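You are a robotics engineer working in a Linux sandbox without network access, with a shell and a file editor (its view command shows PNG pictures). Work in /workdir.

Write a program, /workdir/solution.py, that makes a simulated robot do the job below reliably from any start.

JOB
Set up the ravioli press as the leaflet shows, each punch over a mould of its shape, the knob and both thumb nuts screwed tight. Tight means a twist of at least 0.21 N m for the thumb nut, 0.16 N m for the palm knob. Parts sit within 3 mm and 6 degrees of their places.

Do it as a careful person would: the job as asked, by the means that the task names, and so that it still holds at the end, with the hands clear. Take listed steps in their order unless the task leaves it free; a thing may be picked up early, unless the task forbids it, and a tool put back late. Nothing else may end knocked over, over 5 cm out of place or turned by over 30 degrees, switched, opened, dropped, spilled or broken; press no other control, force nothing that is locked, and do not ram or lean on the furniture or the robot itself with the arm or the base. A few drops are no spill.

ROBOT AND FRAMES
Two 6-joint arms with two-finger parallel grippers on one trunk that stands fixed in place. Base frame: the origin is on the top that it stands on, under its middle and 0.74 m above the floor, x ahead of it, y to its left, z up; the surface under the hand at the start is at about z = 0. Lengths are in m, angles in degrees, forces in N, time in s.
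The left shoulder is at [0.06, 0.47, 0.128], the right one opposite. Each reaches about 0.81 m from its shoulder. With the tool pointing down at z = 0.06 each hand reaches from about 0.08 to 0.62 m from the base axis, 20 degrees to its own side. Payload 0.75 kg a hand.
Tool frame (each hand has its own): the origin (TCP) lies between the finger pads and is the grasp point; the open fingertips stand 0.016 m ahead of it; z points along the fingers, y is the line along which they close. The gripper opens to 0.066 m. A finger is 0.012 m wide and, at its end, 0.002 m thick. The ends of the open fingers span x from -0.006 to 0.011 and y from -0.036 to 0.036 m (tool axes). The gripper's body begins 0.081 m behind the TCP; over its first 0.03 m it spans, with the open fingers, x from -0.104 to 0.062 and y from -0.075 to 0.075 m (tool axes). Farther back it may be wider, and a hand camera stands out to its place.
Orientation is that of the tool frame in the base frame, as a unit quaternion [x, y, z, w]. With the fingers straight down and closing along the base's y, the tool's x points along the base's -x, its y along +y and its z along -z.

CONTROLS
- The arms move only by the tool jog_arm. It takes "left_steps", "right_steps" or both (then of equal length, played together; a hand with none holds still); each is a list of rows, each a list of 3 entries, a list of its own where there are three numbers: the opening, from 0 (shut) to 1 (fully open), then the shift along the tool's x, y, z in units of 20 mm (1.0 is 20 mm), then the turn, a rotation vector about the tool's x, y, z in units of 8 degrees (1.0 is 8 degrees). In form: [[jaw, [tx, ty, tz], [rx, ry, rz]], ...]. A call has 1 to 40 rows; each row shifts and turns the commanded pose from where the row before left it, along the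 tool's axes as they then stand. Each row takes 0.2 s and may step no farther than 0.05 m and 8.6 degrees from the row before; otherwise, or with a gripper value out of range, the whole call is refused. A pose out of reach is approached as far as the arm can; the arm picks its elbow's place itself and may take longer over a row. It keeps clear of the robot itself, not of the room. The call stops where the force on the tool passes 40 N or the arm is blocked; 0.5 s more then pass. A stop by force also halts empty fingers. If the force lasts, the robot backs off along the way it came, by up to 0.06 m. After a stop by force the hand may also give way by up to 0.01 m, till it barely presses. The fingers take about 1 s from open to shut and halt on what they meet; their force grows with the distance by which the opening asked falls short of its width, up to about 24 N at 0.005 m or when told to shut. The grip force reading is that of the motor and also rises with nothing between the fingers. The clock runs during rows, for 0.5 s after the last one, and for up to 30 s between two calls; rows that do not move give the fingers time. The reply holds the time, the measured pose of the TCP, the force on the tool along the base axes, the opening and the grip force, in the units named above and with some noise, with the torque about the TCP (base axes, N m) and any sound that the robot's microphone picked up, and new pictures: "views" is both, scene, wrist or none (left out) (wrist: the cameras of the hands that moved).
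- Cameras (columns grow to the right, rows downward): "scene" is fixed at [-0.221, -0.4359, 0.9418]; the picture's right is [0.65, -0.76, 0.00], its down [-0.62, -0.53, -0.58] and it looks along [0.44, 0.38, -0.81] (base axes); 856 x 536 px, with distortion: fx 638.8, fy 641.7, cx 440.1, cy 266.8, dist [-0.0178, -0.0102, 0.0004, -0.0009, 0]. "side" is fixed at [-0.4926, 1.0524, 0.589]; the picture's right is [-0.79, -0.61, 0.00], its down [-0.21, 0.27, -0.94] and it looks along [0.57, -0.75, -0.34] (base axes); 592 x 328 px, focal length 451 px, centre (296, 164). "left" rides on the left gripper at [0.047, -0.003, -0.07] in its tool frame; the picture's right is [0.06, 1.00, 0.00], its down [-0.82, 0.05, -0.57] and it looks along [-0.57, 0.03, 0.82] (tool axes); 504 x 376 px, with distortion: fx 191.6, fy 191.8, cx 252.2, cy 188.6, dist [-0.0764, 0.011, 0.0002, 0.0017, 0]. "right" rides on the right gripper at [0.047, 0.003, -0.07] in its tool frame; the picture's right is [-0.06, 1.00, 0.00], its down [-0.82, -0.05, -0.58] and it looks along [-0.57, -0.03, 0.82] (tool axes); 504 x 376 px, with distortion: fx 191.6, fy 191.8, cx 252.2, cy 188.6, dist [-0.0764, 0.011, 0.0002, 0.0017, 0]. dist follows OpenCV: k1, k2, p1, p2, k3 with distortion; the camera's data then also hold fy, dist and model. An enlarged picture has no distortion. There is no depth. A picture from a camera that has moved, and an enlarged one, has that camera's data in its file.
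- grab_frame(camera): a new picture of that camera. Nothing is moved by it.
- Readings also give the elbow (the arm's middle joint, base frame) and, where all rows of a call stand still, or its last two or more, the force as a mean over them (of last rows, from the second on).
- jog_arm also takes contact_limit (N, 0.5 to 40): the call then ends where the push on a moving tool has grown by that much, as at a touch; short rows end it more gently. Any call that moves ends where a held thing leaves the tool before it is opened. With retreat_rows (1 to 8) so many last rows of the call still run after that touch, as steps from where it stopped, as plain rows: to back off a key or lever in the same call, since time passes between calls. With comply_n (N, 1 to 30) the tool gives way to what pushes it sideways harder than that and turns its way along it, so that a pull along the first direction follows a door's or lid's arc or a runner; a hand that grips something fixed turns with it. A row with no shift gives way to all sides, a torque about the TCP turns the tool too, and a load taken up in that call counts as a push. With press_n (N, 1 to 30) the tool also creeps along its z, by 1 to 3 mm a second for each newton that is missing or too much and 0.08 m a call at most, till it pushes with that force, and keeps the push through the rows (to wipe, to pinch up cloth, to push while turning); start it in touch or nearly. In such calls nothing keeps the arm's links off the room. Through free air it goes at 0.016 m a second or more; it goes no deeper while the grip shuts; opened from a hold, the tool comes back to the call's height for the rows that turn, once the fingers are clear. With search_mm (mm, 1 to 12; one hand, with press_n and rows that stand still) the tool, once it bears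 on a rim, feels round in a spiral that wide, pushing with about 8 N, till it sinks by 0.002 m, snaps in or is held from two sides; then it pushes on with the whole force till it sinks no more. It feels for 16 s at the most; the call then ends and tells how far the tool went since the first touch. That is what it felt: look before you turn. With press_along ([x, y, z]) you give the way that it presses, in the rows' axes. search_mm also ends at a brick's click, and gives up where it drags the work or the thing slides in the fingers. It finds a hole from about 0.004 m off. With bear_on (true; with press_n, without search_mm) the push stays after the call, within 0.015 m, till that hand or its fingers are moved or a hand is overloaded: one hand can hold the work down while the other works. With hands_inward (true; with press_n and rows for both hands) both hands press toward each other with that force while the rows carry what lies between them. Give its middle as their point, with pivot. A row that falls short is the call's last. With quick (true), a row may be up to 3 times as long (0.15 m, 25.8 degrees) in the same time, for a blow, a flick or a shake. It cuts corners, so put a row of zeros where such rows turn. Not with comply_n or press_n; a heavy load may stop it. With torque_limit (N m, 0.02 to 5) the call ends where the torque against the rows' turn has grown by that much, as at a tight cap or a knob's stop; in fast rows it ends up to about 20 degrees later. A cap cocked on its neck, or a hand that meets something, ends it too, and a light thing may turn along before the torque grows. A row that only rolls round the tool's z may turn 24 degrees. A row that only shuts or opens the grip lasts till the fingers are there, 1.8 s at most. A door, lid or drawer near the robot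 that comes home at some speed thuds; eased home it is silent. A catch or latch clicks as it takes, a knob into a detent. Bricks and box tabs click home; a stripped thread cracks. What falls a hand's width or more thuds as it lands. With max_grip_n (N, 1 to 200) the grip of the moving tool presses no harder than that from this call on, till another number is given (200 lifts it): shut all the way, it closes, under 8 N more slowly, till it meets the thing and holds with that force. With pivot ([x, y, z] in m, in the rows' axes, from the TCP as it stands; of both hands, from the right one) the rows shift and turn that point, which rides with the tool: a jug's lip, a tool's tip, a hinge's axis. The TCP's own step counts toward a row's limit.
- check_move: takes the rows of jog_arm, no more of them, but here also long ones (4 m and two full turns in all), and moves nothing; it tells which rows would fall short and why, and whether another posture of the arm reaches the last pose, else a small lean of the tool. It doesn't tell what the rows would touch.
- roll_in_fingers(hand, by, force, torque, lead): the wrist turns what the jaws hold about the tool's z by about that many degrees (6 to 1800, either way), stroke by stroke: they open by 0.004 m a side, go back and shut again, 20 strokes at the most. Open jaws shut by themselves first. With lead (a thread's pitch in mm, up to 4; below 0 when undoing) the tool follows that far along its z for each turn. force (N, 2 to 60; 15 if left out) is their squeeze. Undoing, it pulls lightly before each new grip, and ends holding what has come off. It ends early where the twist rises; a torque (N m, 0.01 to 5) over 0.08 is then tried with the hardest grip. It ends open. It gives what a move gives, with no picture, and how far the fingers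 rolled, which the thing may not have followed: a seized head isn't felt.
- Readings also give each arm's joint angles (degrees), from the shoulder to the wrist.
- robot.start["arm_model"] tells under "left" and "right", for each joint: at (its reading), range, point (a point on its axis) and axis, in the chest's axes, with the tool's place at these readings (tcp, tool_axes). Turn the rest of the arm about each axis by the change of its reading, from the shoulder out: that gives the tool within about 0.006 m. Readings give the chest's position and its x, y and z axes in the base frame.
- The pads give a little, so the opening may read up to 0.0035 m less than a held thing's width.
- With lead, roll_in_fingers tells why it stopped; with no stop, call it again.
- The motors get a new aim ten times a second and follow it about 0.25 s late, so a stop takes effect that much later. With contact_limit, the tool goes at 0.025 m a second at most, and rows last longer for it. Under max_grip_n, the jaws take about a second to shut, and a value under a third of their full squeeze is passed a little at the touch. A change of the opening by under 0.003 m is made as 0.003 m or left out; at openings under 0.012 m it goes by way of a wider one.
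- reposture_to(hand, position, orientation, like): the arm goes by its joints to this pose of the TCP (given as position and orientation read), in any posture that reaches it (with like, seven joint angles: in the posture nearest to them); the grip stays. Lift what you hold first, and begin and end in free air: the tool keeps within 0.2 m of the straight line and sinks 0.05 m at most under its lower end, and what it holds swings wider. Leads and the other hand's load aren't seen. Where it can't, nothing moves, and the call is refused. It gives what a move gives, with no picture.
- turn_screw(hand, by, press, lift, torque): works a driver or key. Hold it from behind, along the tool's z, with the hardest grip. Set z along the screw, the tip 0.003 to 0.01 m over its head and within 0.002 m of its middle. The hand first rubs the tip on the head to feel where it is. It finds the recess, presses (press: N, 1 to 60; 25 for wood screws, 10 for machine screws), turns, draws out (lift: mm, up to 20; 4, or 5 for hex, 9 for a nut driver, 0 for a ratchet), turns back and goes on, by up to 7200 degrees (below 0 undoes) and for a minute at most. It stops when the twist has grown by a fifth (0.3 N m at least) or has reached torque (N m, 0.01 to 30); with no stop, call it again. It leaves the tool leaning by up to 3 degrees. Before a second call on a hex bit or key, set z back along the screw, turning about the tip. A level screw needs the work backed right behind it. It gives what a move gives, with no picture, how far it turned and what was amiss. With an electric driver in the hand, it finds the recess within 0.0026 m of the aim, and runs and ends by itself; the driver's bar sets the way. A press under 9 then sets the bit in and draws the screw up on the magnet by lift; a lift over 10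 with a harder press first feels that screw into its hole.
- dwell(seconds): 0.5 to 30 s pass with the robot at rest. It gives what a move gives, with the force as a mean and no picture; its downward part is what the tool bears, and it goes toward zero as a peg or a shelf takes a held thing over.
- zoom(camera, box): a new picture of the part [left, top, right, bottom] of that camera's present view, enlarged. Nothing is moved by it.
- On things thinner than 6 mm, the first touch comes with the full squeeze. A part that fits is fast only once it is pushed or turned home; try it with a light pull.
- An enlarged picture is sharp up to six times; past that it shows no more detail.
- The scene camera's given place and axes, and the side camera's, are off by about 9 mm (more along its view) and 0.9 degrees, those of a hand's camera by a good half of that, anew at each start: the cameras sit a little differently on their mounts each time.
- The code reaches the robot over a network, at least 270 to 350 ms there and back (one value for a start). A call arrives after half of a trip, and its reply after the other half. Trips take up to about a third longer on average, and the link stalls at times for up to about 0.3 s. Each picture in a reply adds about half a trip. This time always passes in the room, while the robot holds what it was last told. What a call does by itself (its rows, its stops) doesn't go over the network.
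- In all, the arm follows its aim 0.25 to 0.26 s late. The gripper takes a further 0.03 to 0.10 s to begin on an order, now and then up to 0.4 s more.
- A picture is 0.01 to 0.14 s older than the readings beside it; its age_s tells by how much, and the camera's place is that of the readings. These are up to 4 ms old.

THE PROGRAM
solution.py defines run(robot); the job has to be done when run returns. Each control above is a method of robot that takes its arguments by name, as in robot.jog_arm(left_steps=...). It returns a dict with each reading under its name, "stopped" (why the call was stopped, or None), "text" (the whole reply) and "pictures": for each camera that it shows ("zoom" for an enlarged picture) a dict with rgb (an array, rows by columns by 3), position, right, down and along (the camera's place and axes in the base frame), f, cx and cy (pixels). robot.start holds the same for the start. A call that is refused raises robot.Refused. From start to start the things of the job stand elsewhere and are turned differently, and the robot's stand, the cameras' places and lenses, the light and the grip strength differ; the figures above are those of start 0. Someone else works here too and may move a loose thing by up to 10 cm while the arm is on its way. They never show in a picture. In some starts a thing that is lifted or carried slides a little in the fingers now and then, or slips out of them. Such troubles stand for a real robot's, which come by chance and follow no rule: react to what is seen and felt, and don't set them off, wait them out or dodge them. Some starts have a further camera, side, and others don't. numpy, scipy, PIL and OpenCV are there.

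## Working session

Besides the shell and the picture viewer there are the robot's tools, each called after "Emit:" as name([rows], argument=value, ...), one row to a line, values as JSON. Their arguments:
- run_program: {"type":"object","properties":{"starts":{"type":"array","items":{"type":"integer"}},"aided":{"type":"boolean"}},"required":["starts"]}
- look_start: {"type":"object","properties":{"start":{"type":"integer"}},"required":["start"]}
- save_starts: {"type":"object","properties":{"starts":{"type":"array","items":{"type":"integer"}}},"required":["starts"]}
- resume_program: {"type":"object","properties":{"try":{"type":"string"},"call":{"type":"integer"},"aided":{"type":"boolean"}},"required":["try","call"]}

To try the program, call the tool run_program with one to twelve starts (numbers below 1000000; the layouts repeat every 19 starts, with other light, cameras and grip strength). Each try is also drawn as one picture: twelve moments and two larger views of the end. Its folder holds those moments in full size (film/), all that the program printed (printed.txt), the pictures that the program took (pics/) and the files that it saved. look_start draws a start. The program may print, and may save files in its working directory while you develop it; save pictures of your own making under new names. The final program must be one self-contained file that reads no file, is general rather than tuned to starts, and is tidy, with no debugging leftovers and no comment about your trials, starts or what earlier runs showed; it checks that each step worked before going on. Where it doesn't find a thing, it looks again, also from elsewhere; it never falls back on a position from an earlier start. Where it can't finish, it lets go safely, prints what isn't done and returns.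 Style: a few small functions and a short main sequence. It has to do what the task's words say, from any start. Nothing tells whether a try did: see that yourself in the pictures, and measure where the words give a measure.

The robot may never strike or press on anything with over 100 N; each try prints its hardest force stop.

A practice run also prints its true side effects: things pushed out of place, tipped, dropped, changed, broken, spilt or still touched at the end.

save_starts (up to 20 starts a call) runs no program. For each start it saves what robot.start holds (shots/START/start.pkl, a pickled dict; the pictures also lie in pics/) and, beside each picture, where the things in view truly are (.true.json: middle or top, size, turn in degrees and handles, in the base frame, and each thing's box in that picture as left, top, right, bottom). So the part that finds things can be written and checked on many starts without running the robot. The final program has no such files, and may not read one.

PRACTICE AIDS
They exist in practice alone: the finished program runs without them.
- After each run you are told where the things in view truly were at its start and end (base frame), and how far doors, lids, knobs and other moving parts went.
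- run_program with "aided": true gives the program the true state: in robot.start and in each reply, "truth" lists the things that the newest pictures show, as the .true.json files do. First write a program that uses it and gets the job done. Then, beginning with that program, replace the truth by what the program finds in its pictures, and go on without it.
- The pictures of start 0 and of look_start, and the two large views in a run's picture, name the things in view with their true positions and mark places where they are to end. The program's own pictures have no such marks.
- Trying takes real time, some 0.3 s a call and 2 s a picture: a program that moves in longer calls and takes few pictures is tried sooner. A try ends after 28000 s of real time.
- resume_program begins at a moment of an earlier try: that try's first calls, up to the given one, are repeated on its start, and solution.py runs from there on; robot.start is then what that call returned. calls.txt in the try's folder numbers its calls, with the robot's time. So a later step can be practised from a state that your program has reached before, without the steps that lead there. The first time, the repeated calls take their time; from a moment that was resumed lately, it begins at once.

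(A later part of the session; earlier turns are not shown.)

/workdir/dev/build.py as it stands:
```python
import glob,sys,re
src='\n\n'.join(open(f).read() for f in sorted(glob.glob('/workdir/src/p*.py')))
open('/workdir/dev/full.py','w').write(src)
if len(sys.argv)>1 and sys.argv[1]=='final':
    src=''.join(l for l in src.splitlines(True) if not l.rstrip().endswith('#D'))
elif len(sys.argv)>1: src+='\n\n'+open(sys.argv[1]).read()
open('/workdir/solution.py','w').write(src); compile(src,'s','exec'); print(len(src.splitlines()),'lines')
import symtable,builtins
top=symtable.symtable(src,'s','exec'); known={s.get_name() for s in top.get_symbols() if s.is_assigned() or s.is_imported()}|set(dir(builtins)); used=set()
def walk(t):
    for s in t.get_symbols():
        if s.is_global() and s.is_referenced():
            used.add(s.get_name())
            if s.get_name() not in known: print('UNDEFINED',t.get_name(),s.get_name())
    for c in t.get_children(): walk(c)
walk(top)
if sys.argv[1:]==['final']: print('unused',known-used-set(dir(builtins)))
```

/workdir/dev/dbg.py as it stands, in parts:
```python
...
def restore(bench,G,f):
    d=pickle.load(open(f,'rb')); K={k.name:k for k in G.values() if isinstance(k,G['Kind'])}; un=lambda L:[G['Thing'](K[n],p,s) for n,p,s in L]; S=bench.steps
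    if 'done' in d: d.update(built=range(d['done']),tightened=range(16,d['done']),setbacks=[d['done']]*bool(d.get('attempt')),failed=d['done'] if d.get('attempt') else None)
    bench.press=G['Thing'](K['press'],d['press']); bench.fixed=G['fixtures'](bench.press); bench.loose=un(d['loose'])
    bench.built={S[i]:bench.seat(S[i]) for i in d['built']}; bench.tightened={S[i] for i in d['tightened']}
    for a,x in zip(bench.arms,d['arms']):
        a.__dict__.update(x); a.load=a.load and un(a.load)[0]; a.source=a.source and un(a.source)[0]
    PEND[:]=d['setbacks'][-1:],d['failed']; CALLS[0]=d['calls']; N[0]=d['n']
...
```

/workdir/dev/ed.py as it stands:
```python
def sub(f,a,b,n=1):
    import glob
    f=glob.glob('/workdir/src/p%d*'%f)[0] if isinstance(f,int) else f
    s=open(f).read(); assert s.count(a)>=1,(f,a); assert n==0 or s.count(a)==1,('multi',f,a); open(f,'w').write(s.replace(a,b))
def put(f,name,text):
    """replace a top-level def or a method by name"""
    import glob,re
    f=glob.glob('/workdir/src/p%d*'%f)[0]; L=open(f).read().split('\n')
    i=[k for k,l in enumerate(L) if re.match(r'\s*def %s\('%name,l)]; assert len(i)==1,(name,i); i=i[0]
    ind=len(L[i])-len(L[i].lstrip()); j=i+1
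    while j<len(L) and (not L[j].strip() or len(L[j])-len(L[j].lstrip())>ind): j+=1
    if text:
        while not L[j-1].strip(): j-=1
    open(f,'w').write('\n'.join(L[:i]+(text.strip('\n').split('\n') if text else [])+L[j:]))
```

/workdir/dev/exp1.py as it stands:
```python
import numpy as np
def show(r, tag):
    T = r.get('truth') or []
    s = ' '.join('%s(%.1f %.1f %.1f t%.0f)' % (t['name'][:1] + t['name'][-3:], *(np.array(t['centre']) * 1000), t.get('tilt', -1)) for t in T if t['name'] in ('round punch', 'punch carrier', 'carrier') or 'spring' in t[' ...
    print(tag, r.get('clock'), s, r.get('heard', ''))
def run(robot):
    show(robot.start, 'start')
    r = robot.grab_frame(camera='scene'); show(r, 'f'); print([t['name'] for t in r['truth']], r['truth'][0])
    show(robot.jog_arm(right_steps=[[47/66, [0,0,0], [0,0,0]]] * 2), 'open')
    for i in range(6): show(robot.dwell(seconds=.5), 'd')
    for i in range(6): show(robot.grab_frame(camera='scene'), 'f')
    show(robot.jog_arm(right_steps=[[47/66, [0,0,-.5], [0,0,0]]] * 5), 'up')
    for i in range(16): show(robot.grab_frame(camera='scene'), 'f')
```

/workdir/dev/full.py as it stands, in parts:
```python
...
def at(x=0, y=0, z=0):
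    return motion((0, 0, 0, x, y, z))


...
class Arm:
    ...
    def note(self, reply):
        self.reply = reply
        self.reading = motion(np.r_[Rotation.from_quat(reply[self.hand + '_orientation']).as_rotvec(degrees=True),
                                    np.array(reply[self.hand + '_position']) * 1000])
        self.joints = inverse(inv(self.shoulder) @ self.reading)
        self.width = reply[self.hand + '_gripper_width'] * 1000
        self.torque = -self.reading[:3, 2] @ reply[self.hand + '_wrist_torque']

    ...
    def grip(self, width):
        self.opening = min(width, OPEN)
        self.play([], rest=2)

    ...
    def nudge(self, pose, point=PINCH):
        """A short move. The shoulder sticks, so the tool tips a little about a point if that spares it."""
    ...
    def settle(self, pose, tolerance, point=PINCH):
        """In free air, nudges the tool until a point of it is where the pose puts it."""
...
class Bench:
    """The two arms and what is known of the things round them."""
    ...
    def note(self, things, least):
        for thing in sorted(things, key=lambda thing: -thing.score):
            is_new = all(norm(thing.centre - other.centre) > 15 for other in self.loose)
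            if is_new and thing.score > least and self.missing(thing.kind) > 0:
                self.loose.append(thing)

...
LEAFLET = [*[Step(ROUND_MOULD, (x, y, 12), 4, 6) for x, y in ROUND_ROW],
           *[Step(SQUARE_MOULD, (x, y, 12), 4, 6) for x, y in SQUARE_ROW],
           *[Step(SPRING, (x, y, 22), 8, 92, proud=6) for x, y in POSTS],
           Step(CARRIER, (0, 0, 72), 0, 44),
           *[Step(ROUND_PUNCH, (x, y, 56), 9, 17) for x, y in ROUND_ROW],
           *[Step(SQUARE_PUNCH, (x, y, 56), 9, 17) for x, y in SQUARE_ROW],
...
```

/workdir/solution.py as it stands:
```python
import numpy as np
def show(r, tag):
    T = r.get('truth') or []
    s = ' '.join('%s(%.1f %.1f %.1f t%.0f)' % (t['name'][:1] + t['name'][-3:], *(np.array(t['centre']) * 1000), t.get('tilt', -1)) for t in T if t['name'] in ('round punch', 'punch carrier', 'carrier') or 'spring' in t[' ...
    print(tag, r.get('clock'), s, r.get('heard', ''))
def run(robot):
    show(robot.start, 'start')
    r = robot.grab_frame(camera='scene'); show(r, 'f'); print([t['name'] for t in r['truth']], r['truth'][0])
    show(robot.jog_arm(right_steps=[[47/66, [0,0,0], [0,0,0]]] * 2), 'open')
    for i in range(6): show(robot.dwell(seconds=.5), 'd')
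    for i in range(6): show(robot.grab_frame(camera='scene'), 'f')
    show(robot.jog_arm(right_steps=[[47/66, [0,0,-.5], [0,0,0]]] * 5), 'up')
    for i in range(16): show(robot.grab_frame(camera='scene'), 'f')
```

```bash
cd /workdir && head -12 runs/028_start169/printed.txt | cut -c1-600; python - <<'EOF'
s=open('dev/exp1.py').read()
s=s[:s.index('def run')]+'''def run(robot):
    show(robot.start, 'start')
    for i in range(6): show(robot.grab_frame(camera='right'), 'f')
'''
open('solution.py','w').write(s)
EOF
```

```text
start 1190.2 rnch(410.0 0.0 87.0 t0) rnch(411.0 62.0 75.0 t0) rnch(411.0 -62.0 75.0 t0) pier(380.0 0.0 83.0 t0) cing(380.0 113.0 47.0 t0) cing(381.0 -113.0 47.0 t0) 
f None rnch(410.0 0.0 87.0 t0) rnch(411.0 62.0 75.0 t0) rnch(411.0 -62.0 75.0 t0) pier(380.0 0.0 83.0 t0) cing(380.0 113.0 47.0 t0) cing(381.0 -113.0 47.0 t0) 
['round mould', 'round punch', 'round mould', 'round punch', 'round mould', 'round punch', 'square mould', 'square punch', 'square punch', 'square mould', 'square punch', 'punch carrier', 'top plate', 'coil spring', 'coil spring', 'thumb nut'] {'name': 'round mould', 'centre': [0.411, 0.001, 0.022], 'size': [0.044, 0.044, 0.02], 'yaw': -3.0, 'tilt': 0, 'foot_top_z': [0.012, 0.032]}
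open 1192.1 rnch(411.0 0.0 75.0 t0) rnch(411.0 62.0 75.0 t0) rnch(411.0 -62.0 75.0 t0) pier(380.0 0.0 83.0 t0) cing(380.0 113.0 47.0 t0) cing(381.0 -113.0 47.0 t0) 
d 1193.5 rnch(411.0 0.0 75.0 t0) rnch(411.0 62.0 75.0 t0) rnch(411.0 -62.0 75.0 t0) pier(380.0 0.0 83.0 t0) cing(380.0 113.0 47.0 t0) cing(381.0 -113.0 47.0 t0) 
d 1194.9 rnch(411.0 0.0 75.0 t0) rnch(411.0 62.0 75.0 t0) rnch(411.0 -62.0 75.0 t0) pier(380.0 0.0 83.0 t0) cing(380.0 113.0 47.0 t0) cing(381.0 -113.0 47.0 t0) 
d 1196.2 rnch(411.0 0.0 75.0 t0) rnch(411.0 62.0 75.0 t0) rnch(411.0 -62.0 75.0 t0) pier(380.0 0.0 83.0 t0) cing(380.0 113.0 47.0 t0) cing(381.0 -113.0 47.0 t0) 
d 1197.5 rnch(411.0 0.0 75.0 t0) rnch(411.0 62.0 75.0 t0) rnch(411.0 -62.0 75.0 t0) pier(380.0 0.0 83.0 t0) cing(380.0 113.0 47.0 t0) cing(381.0 -113.0 47.0 t0) 
d 1198.9 rnch(411.0 0.0 75.0 t0) rnch(411.0 62.0 75.0 t0) rnch(411.0 -62.0 75.0 t0) pier(380.0 0.0 83.0 t0) cing(380.0 113.0 47.0 t0) cing(381.0 -113.0 47.0 t0) 
d 1200.3 rnch(411.0 0.0 75.0 t0) rnch(411.0 62.0 75.0 t0) rnch(411.0 -62.0 75.0 t0) pier(380.0 0.0 83.0 t0) cing(380.0 113.0 47.0 t0) cing(381.0 -113.0 47.0 t0) 
f None rnch(411.0 0.0 75.0 t0) rnch(411.0 62.0 75.0 t0) rnch(411.0 -62.0 75.0 t0) pier(380.0 0.0 83.0 t0) cing(380.0 113.0 47.0 t0) cing(381.0 -113.0 47.0 t0) 
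f None rnch(411.0 0.0 75.0 t0) rnch(411.0 62.0 75.0 t0) rnch(411.0 -62.0 75.0 t0) pier(380.0 0.0 83.0 t0) cing(380.0 113.0 47.0 t0) cing(381.0 -113.0 47.0 t0) 
```

Emit:
resume_program(try="027_start169", call=727, aided=true)

```text
start 169: the program ran to its end; ended at 1198 s after 6 calls; force stops 0; side effects: none; picture: runs/029_start169/film.png
truly, at the start (base frame, m): round mould middle [0.479, -0.077, 0.01], turned -48.0 degrees; round punch middle [0.194, -0.299, 0.019], turned -177.0 degrees; round mould middle [0.132, -0.235, 0.01], turned -75.0 degrees; round punch middle [0.278, -0.297, 0.019], turned 57.0 degrees; round mould middle [0.246, -0.213, 0.01], turned -2.0 degrees; round punch middle [0.571, -0.316, 0.019], turned 71.0 degrees; square mould middle [0.106, 0.026, 0.01], turned -82.0 degrees; square punch middle [0.419, -0.165, 0.019], turned -78.0 degrees; square mould middle [0.179, -0.398, 0.01], turned 168.0 degrees; square punch middle [0.37, -0.361, 0.02], turned 1.0 degrees; square mould middle [0.245, -0.056, 0.01], turned 114.0 degrees; square punch middle [0.651, -0.298, 0.019], turned 62.0 degrees; punch carrier middle [0.167, 0.324, 0.011], turned -166.0 degrees; top plate middle [0.45, 0.291, 0.019], turned -87.0 degrees; coil spring middle [0.5, 0.013, 0.025], turned -178.0 degrees; coil spring middle [0.236, 0.146, 0.025], turned -48.0 degrees
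truly, at the end (base frame, m): round mould middle [0.411, 0.001, 0.022], turned -3.0 degrees; round punch middle [0.41, -0.001, 0.078], turned 57.0 degrees; round mould middle [0.411, 0.062, 0.022], turned -105.0 degrees; round punch middle [0.41, 0.061, 0.078], turned -99.0 degrees; round mould middle [0.411, -0.062, 0.022], turned -34.0 degrees; round punch middle [0.408, -0.059, 0.092], turned 126.0 degrees; square mould middle [0.349, 0.062, 0.022], turned 180.0 degrees; square punch middle [0.419, -0.165, 0.019], turned -78.0 degrees; square mould middle [0.349, 0.0, 0.022], turned 180.0 degrees; square punch middle [0.37, -0.361, 0.02], turned 1.0 degrees; square mould middle [0.349, -0.062, 0.022], turned -179.0 degrees; square punch middle [0.651, -0.298, 0.019], turned 62.0 degrees; punch carrier middle [0.379, 0.0, 0.083], turned -90.0 degrees; top plate middle [0.45, 0.291, 0.019], turned -87.0 degrees; coil spring middle [0.38, 0.113, 0.047], turned -88.0 degrees; coil spring middle [0.38, -0.112, 0.047], turned 85.0 degrees
start 1194.3 rnch(411.0 1.0 84.0 t4) rnch(411.0 63.0 76.0 t4) rnch(412.0 -62.0 75.0 t1) pier(380.0 0.0 83.0 t1) cing(380.0 113.0 47.0 t0) cing(380.0 -113.0 47.0 t0) 
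f None rnch(411.0 1.0 82.0 t4) rnch(411.0 63.0 83.0 t3) rnch(411.0 -61.0 84.0 t2) pier(380.0 0.0 87.0 t3) cing(380.0 113.0 50.0 t1) cing(380.0 -113.0 47.0 t1) 
f None rnch(411.0 -1.0 77.0 t3) rnch(411.0 61.0 76.0 t2) rnch(411.0 -62.0 76.0 t5) pier(380.0 0.0 83.0 t1) cing(380.0 113.0 47.0 t1) cing(380.0 -113.0 47.0 t1) 
f None rnch(410.0 0.0 76.0 t2) rnch(410.0 62.0 75.0 t0) rnch(411.0 -62.0 76.0 t1) pier(379.0 0.0 83.0 t0) cing(380.0 113.0 47.0 t0) cing(380.0 -113.0 47.0 t0) 
f None rnch(411.0 -1.0 80.0 t1) rnch(412.0 61.0 75.0 t0) rnch(411.0 -62.0 77.0 t3) pier(380.0 0.0 84.0 t1) cing(381.0 113.0 47.0 t0) cing(380.0 -113.0 47.0 t0) 
f None rnch(411.0 1.0 76.0 t3) rnch(411.0 63.0 75.0 t1) rnch(411.0 -61.0 75.0 t1) pier(380.0 0.0 83.0 t0) cing(379.0 113.0 47.0 t0) cing(380.0 -113.0 47.0 t0) 
f None rnch(411.0 0.0 77.0 t5) rnch(411.0 62.0 76.0 t0) rnch(410.0 -62.0 76.0 t3) pier(380.0 0.0 84.0 t0) cing(380.0 113.0 47.0 t1) cing(380.0 -114.0 47.0 t0)
```

```bash
cd /workdir && ls out | head -50; ls runs | head -20; ls runs/001*/pics | head -30
```

```text
fing.pkl
m0.png
m1.png
m2.png
m3.png
m4.png
poses.pkl
t.png
t1.png
t2.png
t3.png
z0.png
z1.png
z10.png
z11.png
z12.png
z13.png
z14.png
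z15.png
z16.png
z17.png
z18.png
z19.png
z2.png
z20.png
z21.png
z22.png
z23.png
z24.png
z25.png
z26.png
z27.png
z28.png
z3.png
z4.png
z5.png
z6.png
z7.png
z8.png
z9.png
002_start0
003_start0
005_start0
005_start12
005_start3
006_start12
007_start0
007_start5
008_start0
009_start1
010_start57
010_start58
010_start60
010_start61
010_start63
010_start65
010_start68
010_start69
010_start74
010_start75ls: cannot access 'runs/001*/pics': No such file or directory
```

View /workdir/start0/pics/000_scene.png

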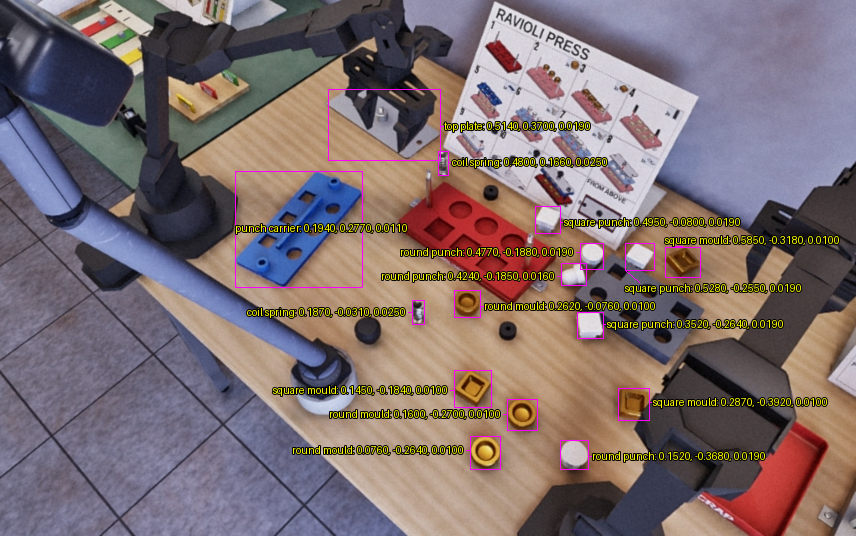

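```bash
cd /workdir && cat > dev/exp2.py <<'EOF'
import os, time
def things(r): return [t for t in r['truth'] if t['name'] in ('round punch', 'punch carrier', 'coil spring')]
def brief(r): return ' '.join('%.0f/%.0f/%.0f' % (t['centre'][2] * 1000, t['tilt'], t['yaw']) for t in things(r))
def run(robot):
    raw = robot; robot = dbg.Spy(robot); bench = Bench(robot, LEAFLET)
    dbg.restore(bench, globals(), '/workdir/runs/027_start169/s/717.pkl')
    arm = bench.arms[1]
    for a in bench.arms: a.note(raw.start)
    arm.aim = [np.array(l.split()[3:9], float) for l in open('/workdir/runs/027_start169/raw.txt') if l.startswith('725.')][0]
    arm.opening = 0
    robot.grab_frame(camera='scene')
    pose = at(z=-12) @ arm.pose
    rng = np.random.default_rng(); t0 = time.time()
    def say(tag): dbg.log('T', n, tag, brief(arm.reply))
    for n in range(60):
        h = [3, 6, 10, 16][n % 4]
        arm.settle(at(*rng.normal(0, .3, 2), h) @ pose, 1); say('held%d' % h)
        arm.grip(47); say('open')
        for _ in range(2): arm.note(robot.dwell(seconds=.5)); say('dwell')
        if any(t['tilt'] > 0 for t in things(arm.reply)):
            for _ in range(25): arm.note(robot.dwell(seconds=.5)); say('more')
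        if any(t['tilt'] > 10 for t in things(arm.reply)): break
        arm.settle(pose, 1); arm.grip(0); say('grip')
    print('cycles', n, time.time() - t0)
EOF
python dev/build.py dev/exp2.py
```

```text
1330 lines
```

Emit:
resume_program(try="027_start169", call=725, aided=true)

```text
start 169: the program ran to its end; ended at 1348 s after 105 calls; force stops 0; side effects: none; picture: runs/030_start169/film.png
truly, at the start (base frame, m): round mould middle [0.479, -0.077, 0.01], turned -48.0 degrees; round punch middle [0.194, -0.299, 0.019], turned -177.0 degrees; round mould middle [0.132, -0.235, 0.01], turned -75.0 degrees; round punch middle [0.278, -0.297, 0.019], turned 57.0 degrees; round mould middle [0.246, -0.213, 0.01], turned -2.0 degrees; round punch middle [0.571, -0.316, 0.019], turned 71.0 degrees; square mould middle [0.106, 0.026, 0.01], turned -82.0 degrees; square punch middle [0.419, -0.165, 0.019], turned -78.0 degrees; square mould middle [0.179, -0.398, 0.01], turned 168.0 degrees; square punch middle [0.37, -0.361, 0.02], turned 1.0 degrees; square mould middle [0.245, -0.056, 0.01], turned 114.0 degrees; square punch middle [0.651, -0.298, 0.019], turned 62.0 degrees; punch carrier middle [0.167, 0.324, 0.011], turned -166.0 degrees; top plate middle [0.45, 0.291, 0.019], turned -87.0 degrees; coil spring middle [0.5, 0.013, 0.025], turned -178.0 degrees; coil spring middle [0.236, 0.146, 0.025], turned -48.0 degrees
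truly, at the end (base frame, m): round mould middle [0.411, 0.001, 0.022], turned -3.0 degrees; round punch middle [0.412, 0.0, 0.075], turned 171.0 degrees; round mould middle [0.411, 0.062, 0.022], turned -105.0 degrees; round punch middle [0.47, 0.069, 0.019], turned -37.0 degrees; round mould middle [0.411, -0.062, 0.022], turned -34.0 degrees; round punch middle [0.411, -0.062, 0.075], turned -66.0 degrees; square mould middle [0.349, 0.062, 0.022], turned 180.0 degrees; square punch middle [0.419, -0.165, 0.019], turned -78.0 degrees; square mould middle [0.349, 0.0, 0.022], turned 180.0 degrees; square punch middle [0.37, -0.361, 0.02], turned 1.0 degrees; square mould middle [0.349, -0.062, 0.022], turned -179.0 degrees; square punch middle [0.651, -0.298, 0.019], turned 62.0 degrees; punch carrier middle [0.38, 0.0, 0.083], turned -90.0 degrees; top plate middle [0.45, 0.291, 0.019], turned -87.0 degrees; coil spring middle [0.38, 0.114, 0.047], turned 51.0 degrees; coil spring middle [0.379, -0.113, 0.047], turned -128.0 degrees
cycles 6 119.04899859428406
```

```bash
cd /workdir && grep -E " T |!!" runs/030_start169/log.txt | grep -v NEW | cut -c1-130
```

```text
[719 5s] T 0 held3 77/0/124 75/0/39 75/0/-150 83/0/-90 47/0/-163 47/0/19
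[720 7s] T 0 open 75/0/125 75/0/39 75/0/-150 83/0/-90 47/0/-163 47/0/19
[721 8s] T 0 dwell 75/0/125 75/0/39 75/0/-150 83/0/-90 47/0/-163 47/0/19
[722 9s] T 0 dwell 75/0/125 75/0/39 75/0/-150 83/0/-90 47/0/-163 47/0/19
[728 16s] T 0 grip 77/0/125 75/0/39 75/0/-150 83/0/-90 47/0/-163 47/0/19
[730 21s] T 1 held6 80/0/124 75/0/39 75/0/-150 83/0/-90 47/0/-163 47/0/19
[731 23s] T 1 open 75/0/125 75/0/39 75/0/-150 83/0/-90 47/0/-163 47/0/19
[732 24s] T 1 dwell 75/0/125 75/0/39 75/0/-150 83/0/-90 47/0/-163 47/0/19
[733 24s] T 1 dwell 75/0/125 75/0/39 75/0/-150 83/0/-90 47/0/-163 47/0/19
[738 30s] T 1 grip 75/0/125 75/0/39 75/0/-150 83/0/-90 47/0/-163 47/0/19
[739 33s] T 2 held10 84/0/125 75/0/38 75/0/-150 83/0/-90 47/0/-163 47/0/19
[740 35s] T 2 open 75/0/126 75/0/38 75/0/-150 83/0/-90 47/0/-163 47/0/19
[741 35s] T 2 dwell 75/0/126 75/0/38 75/0/-150 83/0/-90 47/0/-163 47/0/19
[742 36s] T 2 dwell 75/0/126 75/0/38 75/0/-150 83/0/-90 47/0/-163 47/0/19
[744 39s] T 2 grip 76/0/126 75/0/38 75/0/-150 83/0/-90 47/0/-163 47/0/19
[747 47s] T 3 held16 89/1/126 75/0/38 75/0/-150 83/0/-90 47/0/-163 47/0/19
[748 51s] T 3 open 77/3/-146 75/0/101 77/3/-147 83/0/-90 47/0/-134 47/0/25
[749 55s] T 3 dwell 85/13/170 76/1/-169 75/1/-102 83/0/-90 47/0/150 47/0/-35
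[750 58s] T 3 dwell 79/2/-176 90/22/-167 75/0/-100 83/0/-90 47/0/175 47/0/-149
[751 61s] T 3 more 75/0/169 75/0/-153 75/0/-103 83/0/-90 47/0/179 47/0/-168
[752 62s] T 3 more 75/0/169 75/0/-153 75/0/-103 83/0/-90 47/0/179 47/0/-168
[753 62s] T 3 more 75/0/169 75/0/-153 75/0/-103 83/0/-90 47/0/179 47/0/-168
[754 63s] T 3 more 75/0/169 75/0/-153 75/0/-103 83/0/-90 47/0/179 47/0/-168
[755 63s] T 3 more 75/0/169 75/0/-153 75/0/-103 83/0/-90 47/0/179 47/0/-168
[756 64s] T 3 more 75/0/169 75/0/-153 75/0/-103 83/0/-90 47/0/179 47/0/-168
[757 64s] T 3 more 75/0/169 75/0/-153 75/0/-103 83/0/-90 47/0/179 47/0/-168
[758 65s] T 3 more 75/0/169 75/0/-153 75/0/-103 83/0/-90 47/0/179 47/0/-168
[759 66s] T 3 more 75/0/169 75/0/-153 75/0/-103 83/0/-90 47/0/179 47/0/-168
[760 66s] T 3 more 75/0/169 75/0/-153 75/0/-103 83/0/-90 47/0/179 47/0/-168
[761 67s] T 3 more 75/0/169 75/0/-153 75/0/-103 83/0/-90 47/0/179 47/0/-168
[762 67s] T 3 more 75/0/169 75/0/-153 75/0/-103 83/0/-90 47/0/179 47/0/-168
[763 68s] T 3 more 75/0/169 75/0/-153 75/0/-103 83/0/-90 47/0/179 47/0/-168
[764 69s] T 3 more 75/0/169 75/0/-153 75/0/-103 83/0/-90 47/0/179 47/0/-168
[765 69s] T 3 more 75/0/169 75/0/-153 75/0/-103 83/0/-90 47/0/179 47/0/-168
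[766 70s] T 3 more 75/0/169 75/0/-153 75/0/-103 83/0/-90 47/0/179 47/0/-168
[767 70s] T 3 more 75/0/169 75/0/-153 75/0/-103 83/0/-90 47/0/179 47/0/-168
[768 71s] T 3 more 75/0/169 75/0/-153 75/0/-103 83/0/-90 47/0/179 47/0/-168
[769 71s] T 3 more 75/0/169 75/0/-153 75/0/-103 83/0/-90 47/0/179 47/0/-168
[770 72s] T 3 more 75/0/169 75/0/-153 75/0/-103 83/0/-90 47/0/179 47/0/-168
[771 72s] T 3 more 75/0/169 75/0/-153 75/0/-103 83/0/-90 47/0/179 47/0/-168
[772 73s] T 3 more 75/0/169 75/0/-153 75/0/-103 83/0/-90 47/0/179 47/0/-168
[773 73s] T 3 more 75/0/169 75/0/-153 75/0/-103 83/0/-90 47/0/179 47/0/-168
[774 74s] T 3 more 75/0/169 75/0/-153 75/0/-103 83/0/-90 47/0/179 47/0/-168
[775 74s] T 3 more 75/0/169 75/0/-153 75/0/-103 83/0/-90 47/0/179 47/0/-168
[779 78s] T 3 grip 75/0/169 75/0/-153 75/0/-103 83/0/-90 47/0/179 47/0/-168
[780 80s] T 4 held3 79/0/168 75/0/-153 75/0/-103 83/0/-90 47/0/179 47/0/-168
[781 81s] T 4 open 75/0/168 75/0/-153 75/0/-103 83/0/-90 47/0/179 47/0/-168
[782 82s] T 4 dwell 75/0/168 75/0/-153 75/0/-103 83/0/-90 47/0/179 47/0/-168
[783 83s] T 4 dwell 75/0/168 75/0/-153 75/0/-103 83/0/-90 47/0/179 47/0/-168
[786 87s] T 4 grip 76/0/168 75/0/-153 75/0/-103 83/0/-90 47/0/179 47/0/-168
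[788 91s] T 5 held6 82/0/168 75/0/-153 75/0/-103 83/0/-90 47/0/179 47/0/-168
[789 92s] T 5 open 75/0/168 75/0/-153 75/0/-103 83/0/-90 47/0/179 47/0/-168
[790 93s] T 5 dwell 75/0/168 75/0/-153 75/0/-103 83/0/-90 47/0/179 47/0/-168
[791 94s] T 5 dwell 75/0/168 75/0/-153 75/0/-103 83/0/-90 47/0/179 47/0/-168
[793 97s] T 5 grip 76/0/168 75/0/-153 75/0/-103 83/0/-90 47/0/179 47/0/-168
[794 101s] T 6 held10 89/0/167 75/0/-153 75/0/-103 83/0/-90 47/0/179 47/0/-168
[795 105s] T 6 open 75/1/179 99/59/-112 76/1/-57 83/0/-90 47/0/106 47/0/-123
[796 106s] !! dwell None | heard: thud
[796 106s] T 6 dwell 75/0/171 19/180/-37 75/0/-66 83/0/-90 47/0/51 47/0/-128
[797 107s] T 6 dwell 75/0/171 19/180/-37 75/0/-66 83/0/-90 47/0/51 47/0/-128
[798 108s] T 6 more 75/0/171 19/180/-37 75/0/-66 83/0/-90 47/0/51 47/0/-128
[799 108s] T 6 more 75/0/171 19/180/-37 75/0/-66 83/0/-90 47/0/51 47/0/-128
[800 109s] T 6 more 75/0/171 19/180/-37 75/0/-66 83/0/-90 47/0/51 47/0/-128
[801 109s] T 6 more 75/0/171 19/180/-37 75/0/-66 83/0/-90 47/0/51 47/0/-128
[802 110s] T 6 more 75/0/171 19/180/-37 75/0/-66 83/0/-90 47/0/51 47/0/-128
[803 111s] T 6 more 75/0/171 19/180/-37 75/0/-66 83/0/-90 47/0/51 47/0/-128
[804 111s] T 6 more 75/0/171 19/180/-37 75/0/-66 83/0/-90 47/0/51 47/0/-128
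[805 112s] T 6 more 75/0/171 19/180/-37 75/0/-66 83/0/-90 47/0/51 47/0/-128
[806 112s] T 6 more 75/0/171 19/180/-37 75/0/-66 83/0/-90 47/0/51 47/0/-128
[807 113s] T 6 more 75/0/171 19/180/-37 75/0/-66 83/0/-90 47/0/51 47/0/-128
[808 114s] T 6 more 75/0/171 19/180/-37 75/0/-66 83/0/-90 47/0/51 47/0/-128
[809 114s] T 6 more 75/0/171 19/180/-37 75/0/-66 83/0/-90 47/0/51 47/0/-128
[810 115s] T 6 more 75/0/171 19/180/-37 75/0/-66 83/0/-90 47/0/51 47/0/-128
[811 115s] T 6 more 75/0/171 19/180/-37 75/0/-66 83/0/-90 47/0/51 47/0/-128
[812 116s] T 6 more 75/0/171 19/180/-37 75/0/-66 83/0/-90 47/0/51 47/0/-128
[813 116s] T 6 more 75/0/171 19/180/-37 75/0/-66 83/0/-90 47/0/51 47/0/-128
[814 117s] T 6 more 75/0/171 19/180/-37 75/0/-66 83/0/-90 47/0/51 47/0/-128
[815 118s] T 6 more 75/0/171 19/180/-37 75/0/-66 83/0/-90 47/0/51 47/0/-128
[816 118s] T 6 more 75/0/171 19/180/-37 75/0/-66 83/0/-90 47/0/51 47/0/-128
[817 119s] T 6 more 75/0/171 19/180/-37 75/0/-66 83/0/-90 47/0/51 47/0/-128
[818 119s] T 6 more 75/0/171 19/180/-37 75/0/-66 83/0/-90 47/0/51 47/0/-128
[819 120s] T 6 more 75/0/171 19/180/-37 75/0/-66 83/0/-90 47/0/51 47/0/-128
[820 120s] T 6 more 75/0/171 19/180/-37 75/0/-66 83/0/-90 47/0/51 47/0/-128
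[821 121s] T 6 more 75/0/171 19/180/-37 75/0/-66 83/0/-90 47/0/51 47/0/-128
[822 122s] T 6 more 75/0/171 19/180/-37 75/0/-66 83/0/-90 47/0/51 47/0/-128
```

```bash
cd /workdir && grep -n "PUNCH, (x" src_v2/p7* src_v1/p7* runs/024_start144/solution.py; sed -i 's/h = \[3, 6, 10, 16\]\[n % 4\]/h = [3, 5, 7][n % 3] if n < 45 else -1 - n % 3/; s/range(25): arm.note/range(5): arm.note/; s/for _ in range(2): arm.note/for _ in range(1): arm.note/; s/range(60)/range(70)/' dev/exp2.py && python - <<'EOF'
import sys; sys.path.insert(0,'dev')
from ed import *
sub('dev/exp2.py',"arm.settle(at(*rng.normal(0, .3, 2), h) @ pose, 1); say('held%d' % h)","(arm.settle(at(*rng.normal(0, .3, 2), h) @ pose, 1) if h > 0 else arm.nudge(at(z=h) @ arm.pose)); say('held%d' % h)")
EOF
python dev/build.py dev/exp2.py
```

```text
src_v2/p7_job.py:17:           *[Step(ROUND_PUNCH, (x, y, 56), 1, 25) for x, y in ROUND_ROW],
src_v2/p7_job.py:18:           *[Step(SQUARE_PUNCH, (x, y, 56), 1, 25) for x, y in SQUARE_ROW],
src_v1/p7_job.py:11:           *[Step(ROUND_PUNCH, (x, y, 56), 1, 25) for x, y in ROUND_ROW],
src_v1/p7_job.py:12:           *[Step(SQUARE_PUNCH, (x, y, 56), 1, 25) for x, y in SQUARE_ROW],
runs/024_start144/solution.py:1086:           *[Step(ROUND_PUNCH, (x, y, 56), 9, 17) for x, y in ROUND_ROW],
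runs/024_start144/solution.py:1087:           *[Step(SQUARE_PUNCH, (x, y, 56), 9, 17) for x, y in SQUARE_ROW],
1330 lines
```

Emit:
resume_program(try="027_start169", call=725, aided=true)

```text
start 169: the program ran to its end; ended at 1689 s after 295 calls; force stops 0; side effects: none; picture: runs/031_start169/film.png
truly, at the start (base frame, m): round mould middle [0.479, -0.077, 0.01], turned -48.0 degrees; round punch middle [0.194, -0.299, 0.019], turned -177.0 degrees; round mould middle [0.132, -0.235, 0.01], turned -75.0 degrees; round punch middle [0.278, -0.297, 0.019], turned 57.0 degrees; round mould middle [0.246, -0.213, 0.01], turned -2.0 degrees; round punch middle [0.571, -0.316, 0.019], turned 71.0 degrees; square mould middle [0.106, 0.026, 0.01], turned -82.0 degrees; square punch middle [0.419, -0.165, 0.019], turned -78.0 degrees; square mould middle [0.179, -0.398, 0.01], turned 168.0 degrees; square punch middle [0.37, -0.361, 0.02], turned 1.0 degrees; square mould middle [0.245, -0.056, 0.01], turned 114.0 degrees; square punch middle [0.651, -0.298, 0.019], turned 62.0 degrees; punch carrier middle [0.167, 0.324, 0.011], turned -166.0 degrees; top plate middle [0.45, 0.291, 0.019], turned -87.0 degrees; coil spring middle [0.5, 0.013, 0.025], turned -178.0 degrees; coil spring middle [0.236, 0.146, 0.025], turned -48.0 degrees
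truly, at the end (base frame, m): round mould middle [0.411, 0.001, 0.022], turned -3.0 degrees; round punch middle [0.41, 0.0, 0.075], turned 131.0 degrees; round mould middle [0.411, 0.062, 0.022], turned -105.0 degrees; round punch middle [0.417, 0.073, 0.096], turned 157.0 degrees; round mould middle [0.411, -0.062, 0.022], turned -34.0 degrees; round punch middle [0.41, -0.062, 0.075], turned -155.0 degrees; square mould middle [0.349, 0.062, 0.022], turned 180.0 degrees; square punch middle [0.419, -0.165, 0.019], turned -78.0 degrees; square mould middle [0.349, 0.0, 0.022], turned 180.0 degrees; square punch middle [0.37, -0.361, 0.02], turned 1.0 degrees; square mould middle [0.349, -0.062, 0.022], turned -179.0 degrees; square punch middle [0.651, -0.298, 0.019], turned 62.0 degrees; punch carrier middle [0.379, 0.0, 0.083], turned -90.0 degrees; top plate middle [0.45, 0.291, 0.019], turned -87.0 degrees; coil spring middle [0.38, 0.113, 0.047], turned -160.0 degrees; coil spring middle [0.379, -0.113, 0.047], turned 18.0 degrees
cycles 39 448.95388293266296
```

```bash
cd /workdir && cat > dev/e2.py <<'EOF'
import sys,re,numpy as np
last=None; out=''
for l in open(sys.argv[1]+'/log.txt'):
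    w=l.split()
    if w[2]!='T': continue
    v=np.array([[float(x) for x in t.split('/')] for t in w[5:]])
    if w[4].startswith('held'): out+=' %s:%d'%(w[4][4:],v[0,0]-75)
    if last is not None and (abs((v-last)[1:,2]).sum()>6 or v[1:,1].max()>0): out+='*'+w[4][0]
    last=v
print(out)
EOF
python dev/e2.py $(ls -d runs/* | tail -1)
```

```text
 3:3 5:3 7:5 3:4 5:6*g 7:7 3:5 5:1 7:6 3:1 5:4 7:6 3:3 5:4 7:6 3:2 5:6 7:6*g 3:5 5:5 7:8 3:2 5:4 7:5 3:2 5:5 7:5 3:3 5:7 7:5 3:1 5:4 7:7 3:4 5:4 7:7 3:5 5:4 7:6 3:3*h*o*d*m*m*m*m*m
```

```bash
cd /workdir && grep -E " T (4|17|38|39) |!!" runs/031_start169/log.txt | grep -v NEW | cut -c1-130 | head -17; grep -B12 "T 39 held" runs/031_start169/log.txt | cut -c1-150; tail -12 runs/031_start169/raw.txt | awk '{print $1,$16,$17,$18,$19}'
```

```text
[753 64s] T 4 held5 81/0/125 75/0/39 75/0/-150 83/0/-90 47/0/-163 47/0/19
[754 66s] T 4 open 75/0/125 75/0/39 75/0/-150 83/0/-90 47/0/-163 47/0/19
[755 66s] T 4 dwell 75/0/125 75/0/39 75/0/-150 83/0/-90 47/0/-163 47/0/19
[757 69s] T 4 grip 75/0/126 75/1/38 75/1/-150 83/1/-90 47/1/-163 47/0/19
[858 229s] T 17 held7 81/0/131 75/0/39 75/0/-150 83/0/-90 47/0/-162 47/0/19
[859 230s] T 17 open 75/0/131 75/0/39 75/0/-150 83/0/-90 47/0/-162 47/0/19
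[860 231s] T 17 dwell 75/0/131 75/0/39 75/0/-150 83/0/-90 47/0/-162 47/0/19
[862 234s] T 17 grip 75/0/131 75/1/39 75/1/-150 83/1/-90 47/0/-162 47/0/19
[998 435s] T 38 held7 81/0/131 75/0/39 75/0/-150 83/0/-90 47/0/-162 47/0/19
[999 437s] T 38 open 75/0/131 75/0/39 75/0/-150 83/0/-90 47/0/-162 47/0/19
[1000 437s] T 38 dwell 75/0/131 75/0/39 75/0/-150 83/0/-90 47/0/-162 47/0/19
[1002 440s] T 38 grip 75/0/131 75/0/39 75/0/-150 83/0/-90 47/0/-162 47/0/19
[1005 447s] T 39 held3 78/1/130 96/93/157 75/0/-155 83/0/-90 47/0/-160 47/0/18
[1006 449s] T 39 open 75/0/131 96/93/157 75/0/-155 83/0/-90 47/0/-160 47/0/18
[1007 449s] T 39 dwell 75/0/131 96/93/157 75/0/-155 83/0/-90 47/0/-160 47/0/18
[1008 450s] T 39 more 75/0/131 96/93/157 75/0/-155 83/0/-90 47/0/-160 47/0/18
[1009 450s] T 39 more 75/0/131 96/93/157 75/0/-155 83/0/-90 47/0/-160 47/0/18
[997 432s]    settle 2 [-0.42 -0.19 -4.4 ] [-0.11 -0.02 -0.18] [ 0.1  -0.7   1.21  0.18 -0.68  0.15] [1. 1.]
[998 435s]    settle 3 [-0.26 -0.25 -1.48] [-0.02  0.11  0.08] [ 0.05 -0.69  0.7   0.24 -0.34 -0.02] [ 1. -1.]
[998 435s] T 38 held7 81/0/131 75/0/39 75/0/-150 83/0/-90 47/0/-162 47/0/19
[999 437s] T 38 open 75/0/131 75/0/39 75/0/-150 83/0/-90 47/0/-162 47/0/19
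[1000 437s] T 38 dwell 75/0/131 75/0/39 75/0/-150 83/0/-90 47/0/-162 47/0/19
[1000 437s]    settle 0 [-0.74 -0.29  5.53] [0.08 0.24 0.1 ] [ 0.05 -0.69  0.7   0.24 -0.34 -0.02] [ 1. -1.]
[1001 438s]    settle 1 [ 0.   -0.47  1.12] [-0.15  0.09  0.16] [ 0.1  -0.67  0.72  0.11 -0.37  0.06] [1. 1.]
[1002 440s] T 38 grip 75/0/131 75/0/39 75/0/-150 83/0/-90 47/0/-162 47/0/19
[1002 440s]    settle 0 [-0.04 -0.62 -1.88] [-0.15  0.09  0.16] [ 0.1  -0.67  0.72  0.11 -0.37  0.06] [1. 1.]
[1003 442s]    settle 1 [ 0.73 -0.18  2.27] [ 0.04 -0.23 -0.27] [ 0.12 -0.86  1.08  0.1  -0.7   0.21] [ 1. -1.]
[1004 444s]    settle 2 [ 0.13 -0.33 -3.01] [-0.12 -0.13  0.03] [ 0.12 -0.8   1.26  0.2  -0.81  0.09] [1. 1.]
[1005 447s]    settle 3 [ 0.22  0.16 -0.21] [ 0.22 -0.09  0.19] [ 0.07 -0.8   0.8   0.3  -0.49  0.03] [ 1. -1.]
[1005 447s] T 39 held3 78/1/130 96/93/157 75/0/-155 83/0/-90 47/0/-160 47/0/18
994.000 47.500 -4.100 -6.500 -0.600
995.000 36.500 -3.600 -6.600 0.000
996.000 36.500 2.700 3.300 3.500
997.000 36.500 6.600 9.800 4.200
998.000 36.500 -4.300 -6.000 -1.700
999.000 47.500 -7.500 -11.600 -4.000
1001.000 47.500 3.900 6.900 4.800
1002.000 36.500 0.400 2.700 2.500
1003.000 36.500 -2.900 -4.200 -0.300
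1004.000 36.500 -1.000 -2.500 -1.500
1005.000 36.500 -9.100 -15.400 -5.000
1006.000 47.500 -3.600 -4.000 -0.600
```

```bash
cd /workdir && sed -i 's/(x, y, 56), 9, 17)/(x, y, 56), 5, 21)/' src/p7_job.py && python dev/build.py && python dev/sm.py runs/027_start152 | cut -c1-260; python dev/sm.py runs/027_start154 | cut -c1-300 | head -14
```

```text
1304 lines
runs/027_start152 
#0@130 plan(6.88 r 0) m.86 l.97 S.94/.94 t0 xy.2 z-1.0
#1@165 plan(7.69 r 8) m.91 l.97 S.90/.90 t0 xy.3 z-1.0
#2@199 plan(12.37 r 20) m.91 l.97 S.93/.78 t0 xy.5 z-.3
#3@231 plan(6.96 r 0) m.90 l.90 S.89/.92 t0 xy.5 z-.8
#4@268 plan(6.86 r 0) m.86 l.91 S.89/.92 t0 xy.2 z-.5
#5@308 plan(9.66 r 12) m.92 l.91 **325:square mould stopped in row 5 (right hand): the force on the** S.42/.00 t0 xy1.6 z-3.7 S.36/.00 t0 xy.5 z-3.3 S.38/.00 t0 xy.5 z-3.5 S.94/.98 t0 xy.7 z-1.2 S.91/.95 t0 xy.4 z-1.5 S.94/.98 t1 xy.6 z-1.1 S.85/.97 t0 xy.5 z-
#5@487 plan(6.95 l 0) m.93 l.93 S.95/.90 t1 xy1.3 z-.6
#6@517 plan(13.88 l 36) m.34 S.67/.74 t0 xy.6 z-3.0
#7@557 plan(0.00 l 0) m.59 S.66/.48 t0 xy1.0 z.0
#8@592 RELAY m.79 l.96 S.94/.98 t0 xy.5 z-1.0 S.90/.97 t0 xy.6 z-1.5 S.96/.98 t0 xy.6 z-1.4 S.87/.98 t0 xy.4 z-1.1 S.90/.95 t1 xy1.2 z-.8 S.94/.92 t0 xy1.1 z-.7 S.83/.56 t0 xy.4 z-.0 S.73/.63 t0 xy1.7 z-.0 plan(2.65 l 12) m.89 l.74 S.94/.84 t0 xy.8 z.7
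#9@693 plan(0.87 r 4) m.95 l.78 S1.00/.96 t0 xy.9 z-.6
#10@719 plan(-) RELAY m.25 **727:round punch it was not where it had been** S.13/-.00 t0 xy2.9 z-3.7 S.04/-.00 t0 xy1.0 z-2.5 S.10/-.00 t0 xy1.7 z1.1 S.96/.98 t1 xy.3 z-.6
#10@797 plan(3.96 r 12) m.94 l.00 l.00 S1.00/.99 t0 xy.8 z-.6
#11@857 plan(-) RELAY m.55 **866:round punch it was not where it had been** S.05/.00 t0 xy1.6 z2.0 S.00/-.00 t0 xy.2 z.3 S.02/.00 t0 xy.3 z-.1 S.07/.00 t0 xy.8 z-3.0 S.07/.00 t0 xy1.3 z5.3 S.05/-.01 t0 xy1.4 z1.9 S.98/.95 t0 xy.5 z-1.3
#9@979 plan(-) RELAY m.65 l.91 plan(0.21 r 4) m.82 l.65 S.98/.94 t0 xy.3 z-.5
#11@1043 plan(-) **1043:round punch no hand can get at it** S.20/.00 t0 xy3.3 z-4.8 S.02/.00 t0 xy.1 z.1 S.13/-.00 t0 xy3.3 z-3.7 S.91/.99 t0 xy.3 z-.5 S.98/.88 t1 xy.6 z-1.1
#11@1161 plan(-) **1161:round punch no hand can get at it** S.13/-.00 t3 xy.7 z-3.4 S.07/.00 t0 xy.1 z-3.1 S.10/.00 t0 xy3.1 z1.1 S.95/.98 t0 xy.5 z-.5 S1.00/.96 t0 xy.8 z-1.0
#11@1266 plan(-) **1266:round punch no hand can get at it** S.13/-.00 t0 xy3.1 z-5.1 S.03/.00 t0 xy.6 z.2 S.05/.00 t0 xy1.7 z2.1 S.95/.98 t0 xy.3 z-.5 S.97/.97 t0 xy.9 z-1.1
#11@1343 plan(-) **1343:round punch no hand can get at it** S.13/-.00 t0 xy3.2 z-3.0 S.00/-.00 t0 xy.0 z.0 S.02/.00 t0 xy.7 z.3 S.98/.97 t0 xy.3 z-.5 S.92/.95 t0 xy.7 z-.8
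#11@1450 plan(-) **1450:round punch no hand can get at it** S.17/.00 t0 xy3.4 z-5.2 S.03/.00 t0 xy.3 z-.1 S.13/.00 t0 xy3.4 z-3.6 S.93/.98 t0 xy.3 z-.8 S.93/.88 t0 xy1.3 z-.9
#11@1569 plan(-) **1569:round punch no hand can get at it** S.05/.00 t0 xy1.6 z1.9 S.02/-.00 t0 xy.4 z.6 S.07/.01 t0 xy.2 z-2.8 S.97/.97 t0 xy.3 z-.4 S.94/.93 t0 xy.6 z-1.1
#11@1675 plan(-) **1675:round punch no hand can get at it** 
end [1675 1793s] S
runs/027_start154 
#0@106 plan(6.85 r 0) m.86 l.91 S.90/.93 t0 xy.1 z-.5
#1@141 plan(8.58 r 4) m.00 **163:round mould it was not where it had been** S.36/.00 t0 xy.5 z-6.8 S.47/.00 t0 xy.9 z-6.9 S.37/.00 t0 xy.3 z-6.8 S.81/.98 t0 xy.6 z-.1
#1@239 plan(8.79 r 8) m.87 l.94 S.89/.90 t0 xy1.1 z-.6
#2@271 plan(12.70 r 20) m.83 l.92 S.90/.84 t1 xy.3 z-.2
#3@325 plan(6.87 r 0) m.78 l.90 S.82/.93 t0 xy.9 z-.6
#4@354 plan(6.91 r 0) m.82 l.87 S.87/.93 t0 xy.5 z-.3
#5@387 plan(8.94 r 12) m.78 l.72 S.88/.89 t0 xy1.0 z-1.2
#6@432 plan(9.16 r 28) m.44 S.61/.74 t0 xy.7 z-3.0
#7@476 plan(0.34 l 4) m.55 S.73/.46 t0 xy.6 z.0
#8@516 RELAY m.82 l.87 S.77/.96 t0 xy.3 z-.7 S.81/.96 t0 xy1.1 z-.1 S.90/.87 t0 xy.2 z-.2 S.80/.97 t3 xy1.2 z.1 S.76/.98 t0 xy.7 z-.1 S.91/.84 t0 xy1.2 z-.2 S.80/.56 t0 xy.7 z.0 S.73/.62 t0 xy.8 z-3.0 plan(2.71 l 12) m.92 l.72 **607:carrier it has swung too far in the fingers** S.30/-.00 t0 xy1.4 z-
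#8@735 S.80/.95 t3 xy.7 z-.0 S.85/.96 t0 xy1.2 z-.3 S.91/.90 t0 xy.4 z-.3 S.78/.98 t0 xy.7 z-1.0 S.79/.98 t0 xy.7 z-.5 S.89/.83 t0 xy1.0 z-.3 S.79/.52 t0 xy.5 z.0 S.71/.64 t0 xy1.0 z.0 **773:carrier it was not found** S.24/.00 t0 xy2.6 z-.3 S.29/.00 t4 xy2.1 z.4 S.24/.00 t0 xy.4 z-1.7 S.81/.98 t3 xy
#8@890 S.73/.97 t0 xy.5 z-.9 S.85/.97 t0 xy1.1 z-.2 S.93/.91 t0 xy.3 z-.0 S.79/.98 t0 xy.8 z.1 S.80/.98 t0 xy.8 z-.6 S.95/.86 t0 xy1.1 z-.2 S.75/.53 t0 xy.8 z.0 S.66/.65 t0 xy.7 z.0 **925:carrier it was not found** S.29/.00 t0 xy2.0 z-6.5 S.25/.00 t0 xy1.8 z-1.5 S.28/.00 t0 xy1.4 z-.3 S.79/.98 t2 xy
#8@1048 S.77/.98 t0 xy.4 z.0 S.85/.96 t2 xy1.1 z-.2 S.92/.91 t0 xy.3 z-.1 S.77/.96 t4 xy1.4 z.4 S.77/.98 t0 xy.9 z.2 S.89/.84 t0 xy1.0 z-.4 S.77/.52 t0 xy.7 z.0 S.66/.66 t0 xy.7 z.0 **1083:carrier it was not found** S.30/-.00 t0 xy1.0 z.8 S.24/.00 t0 xy.7 z2.2 S.26/.00 t0 xy.2 z-.1 S.77/.97 t3 xy.7 
```

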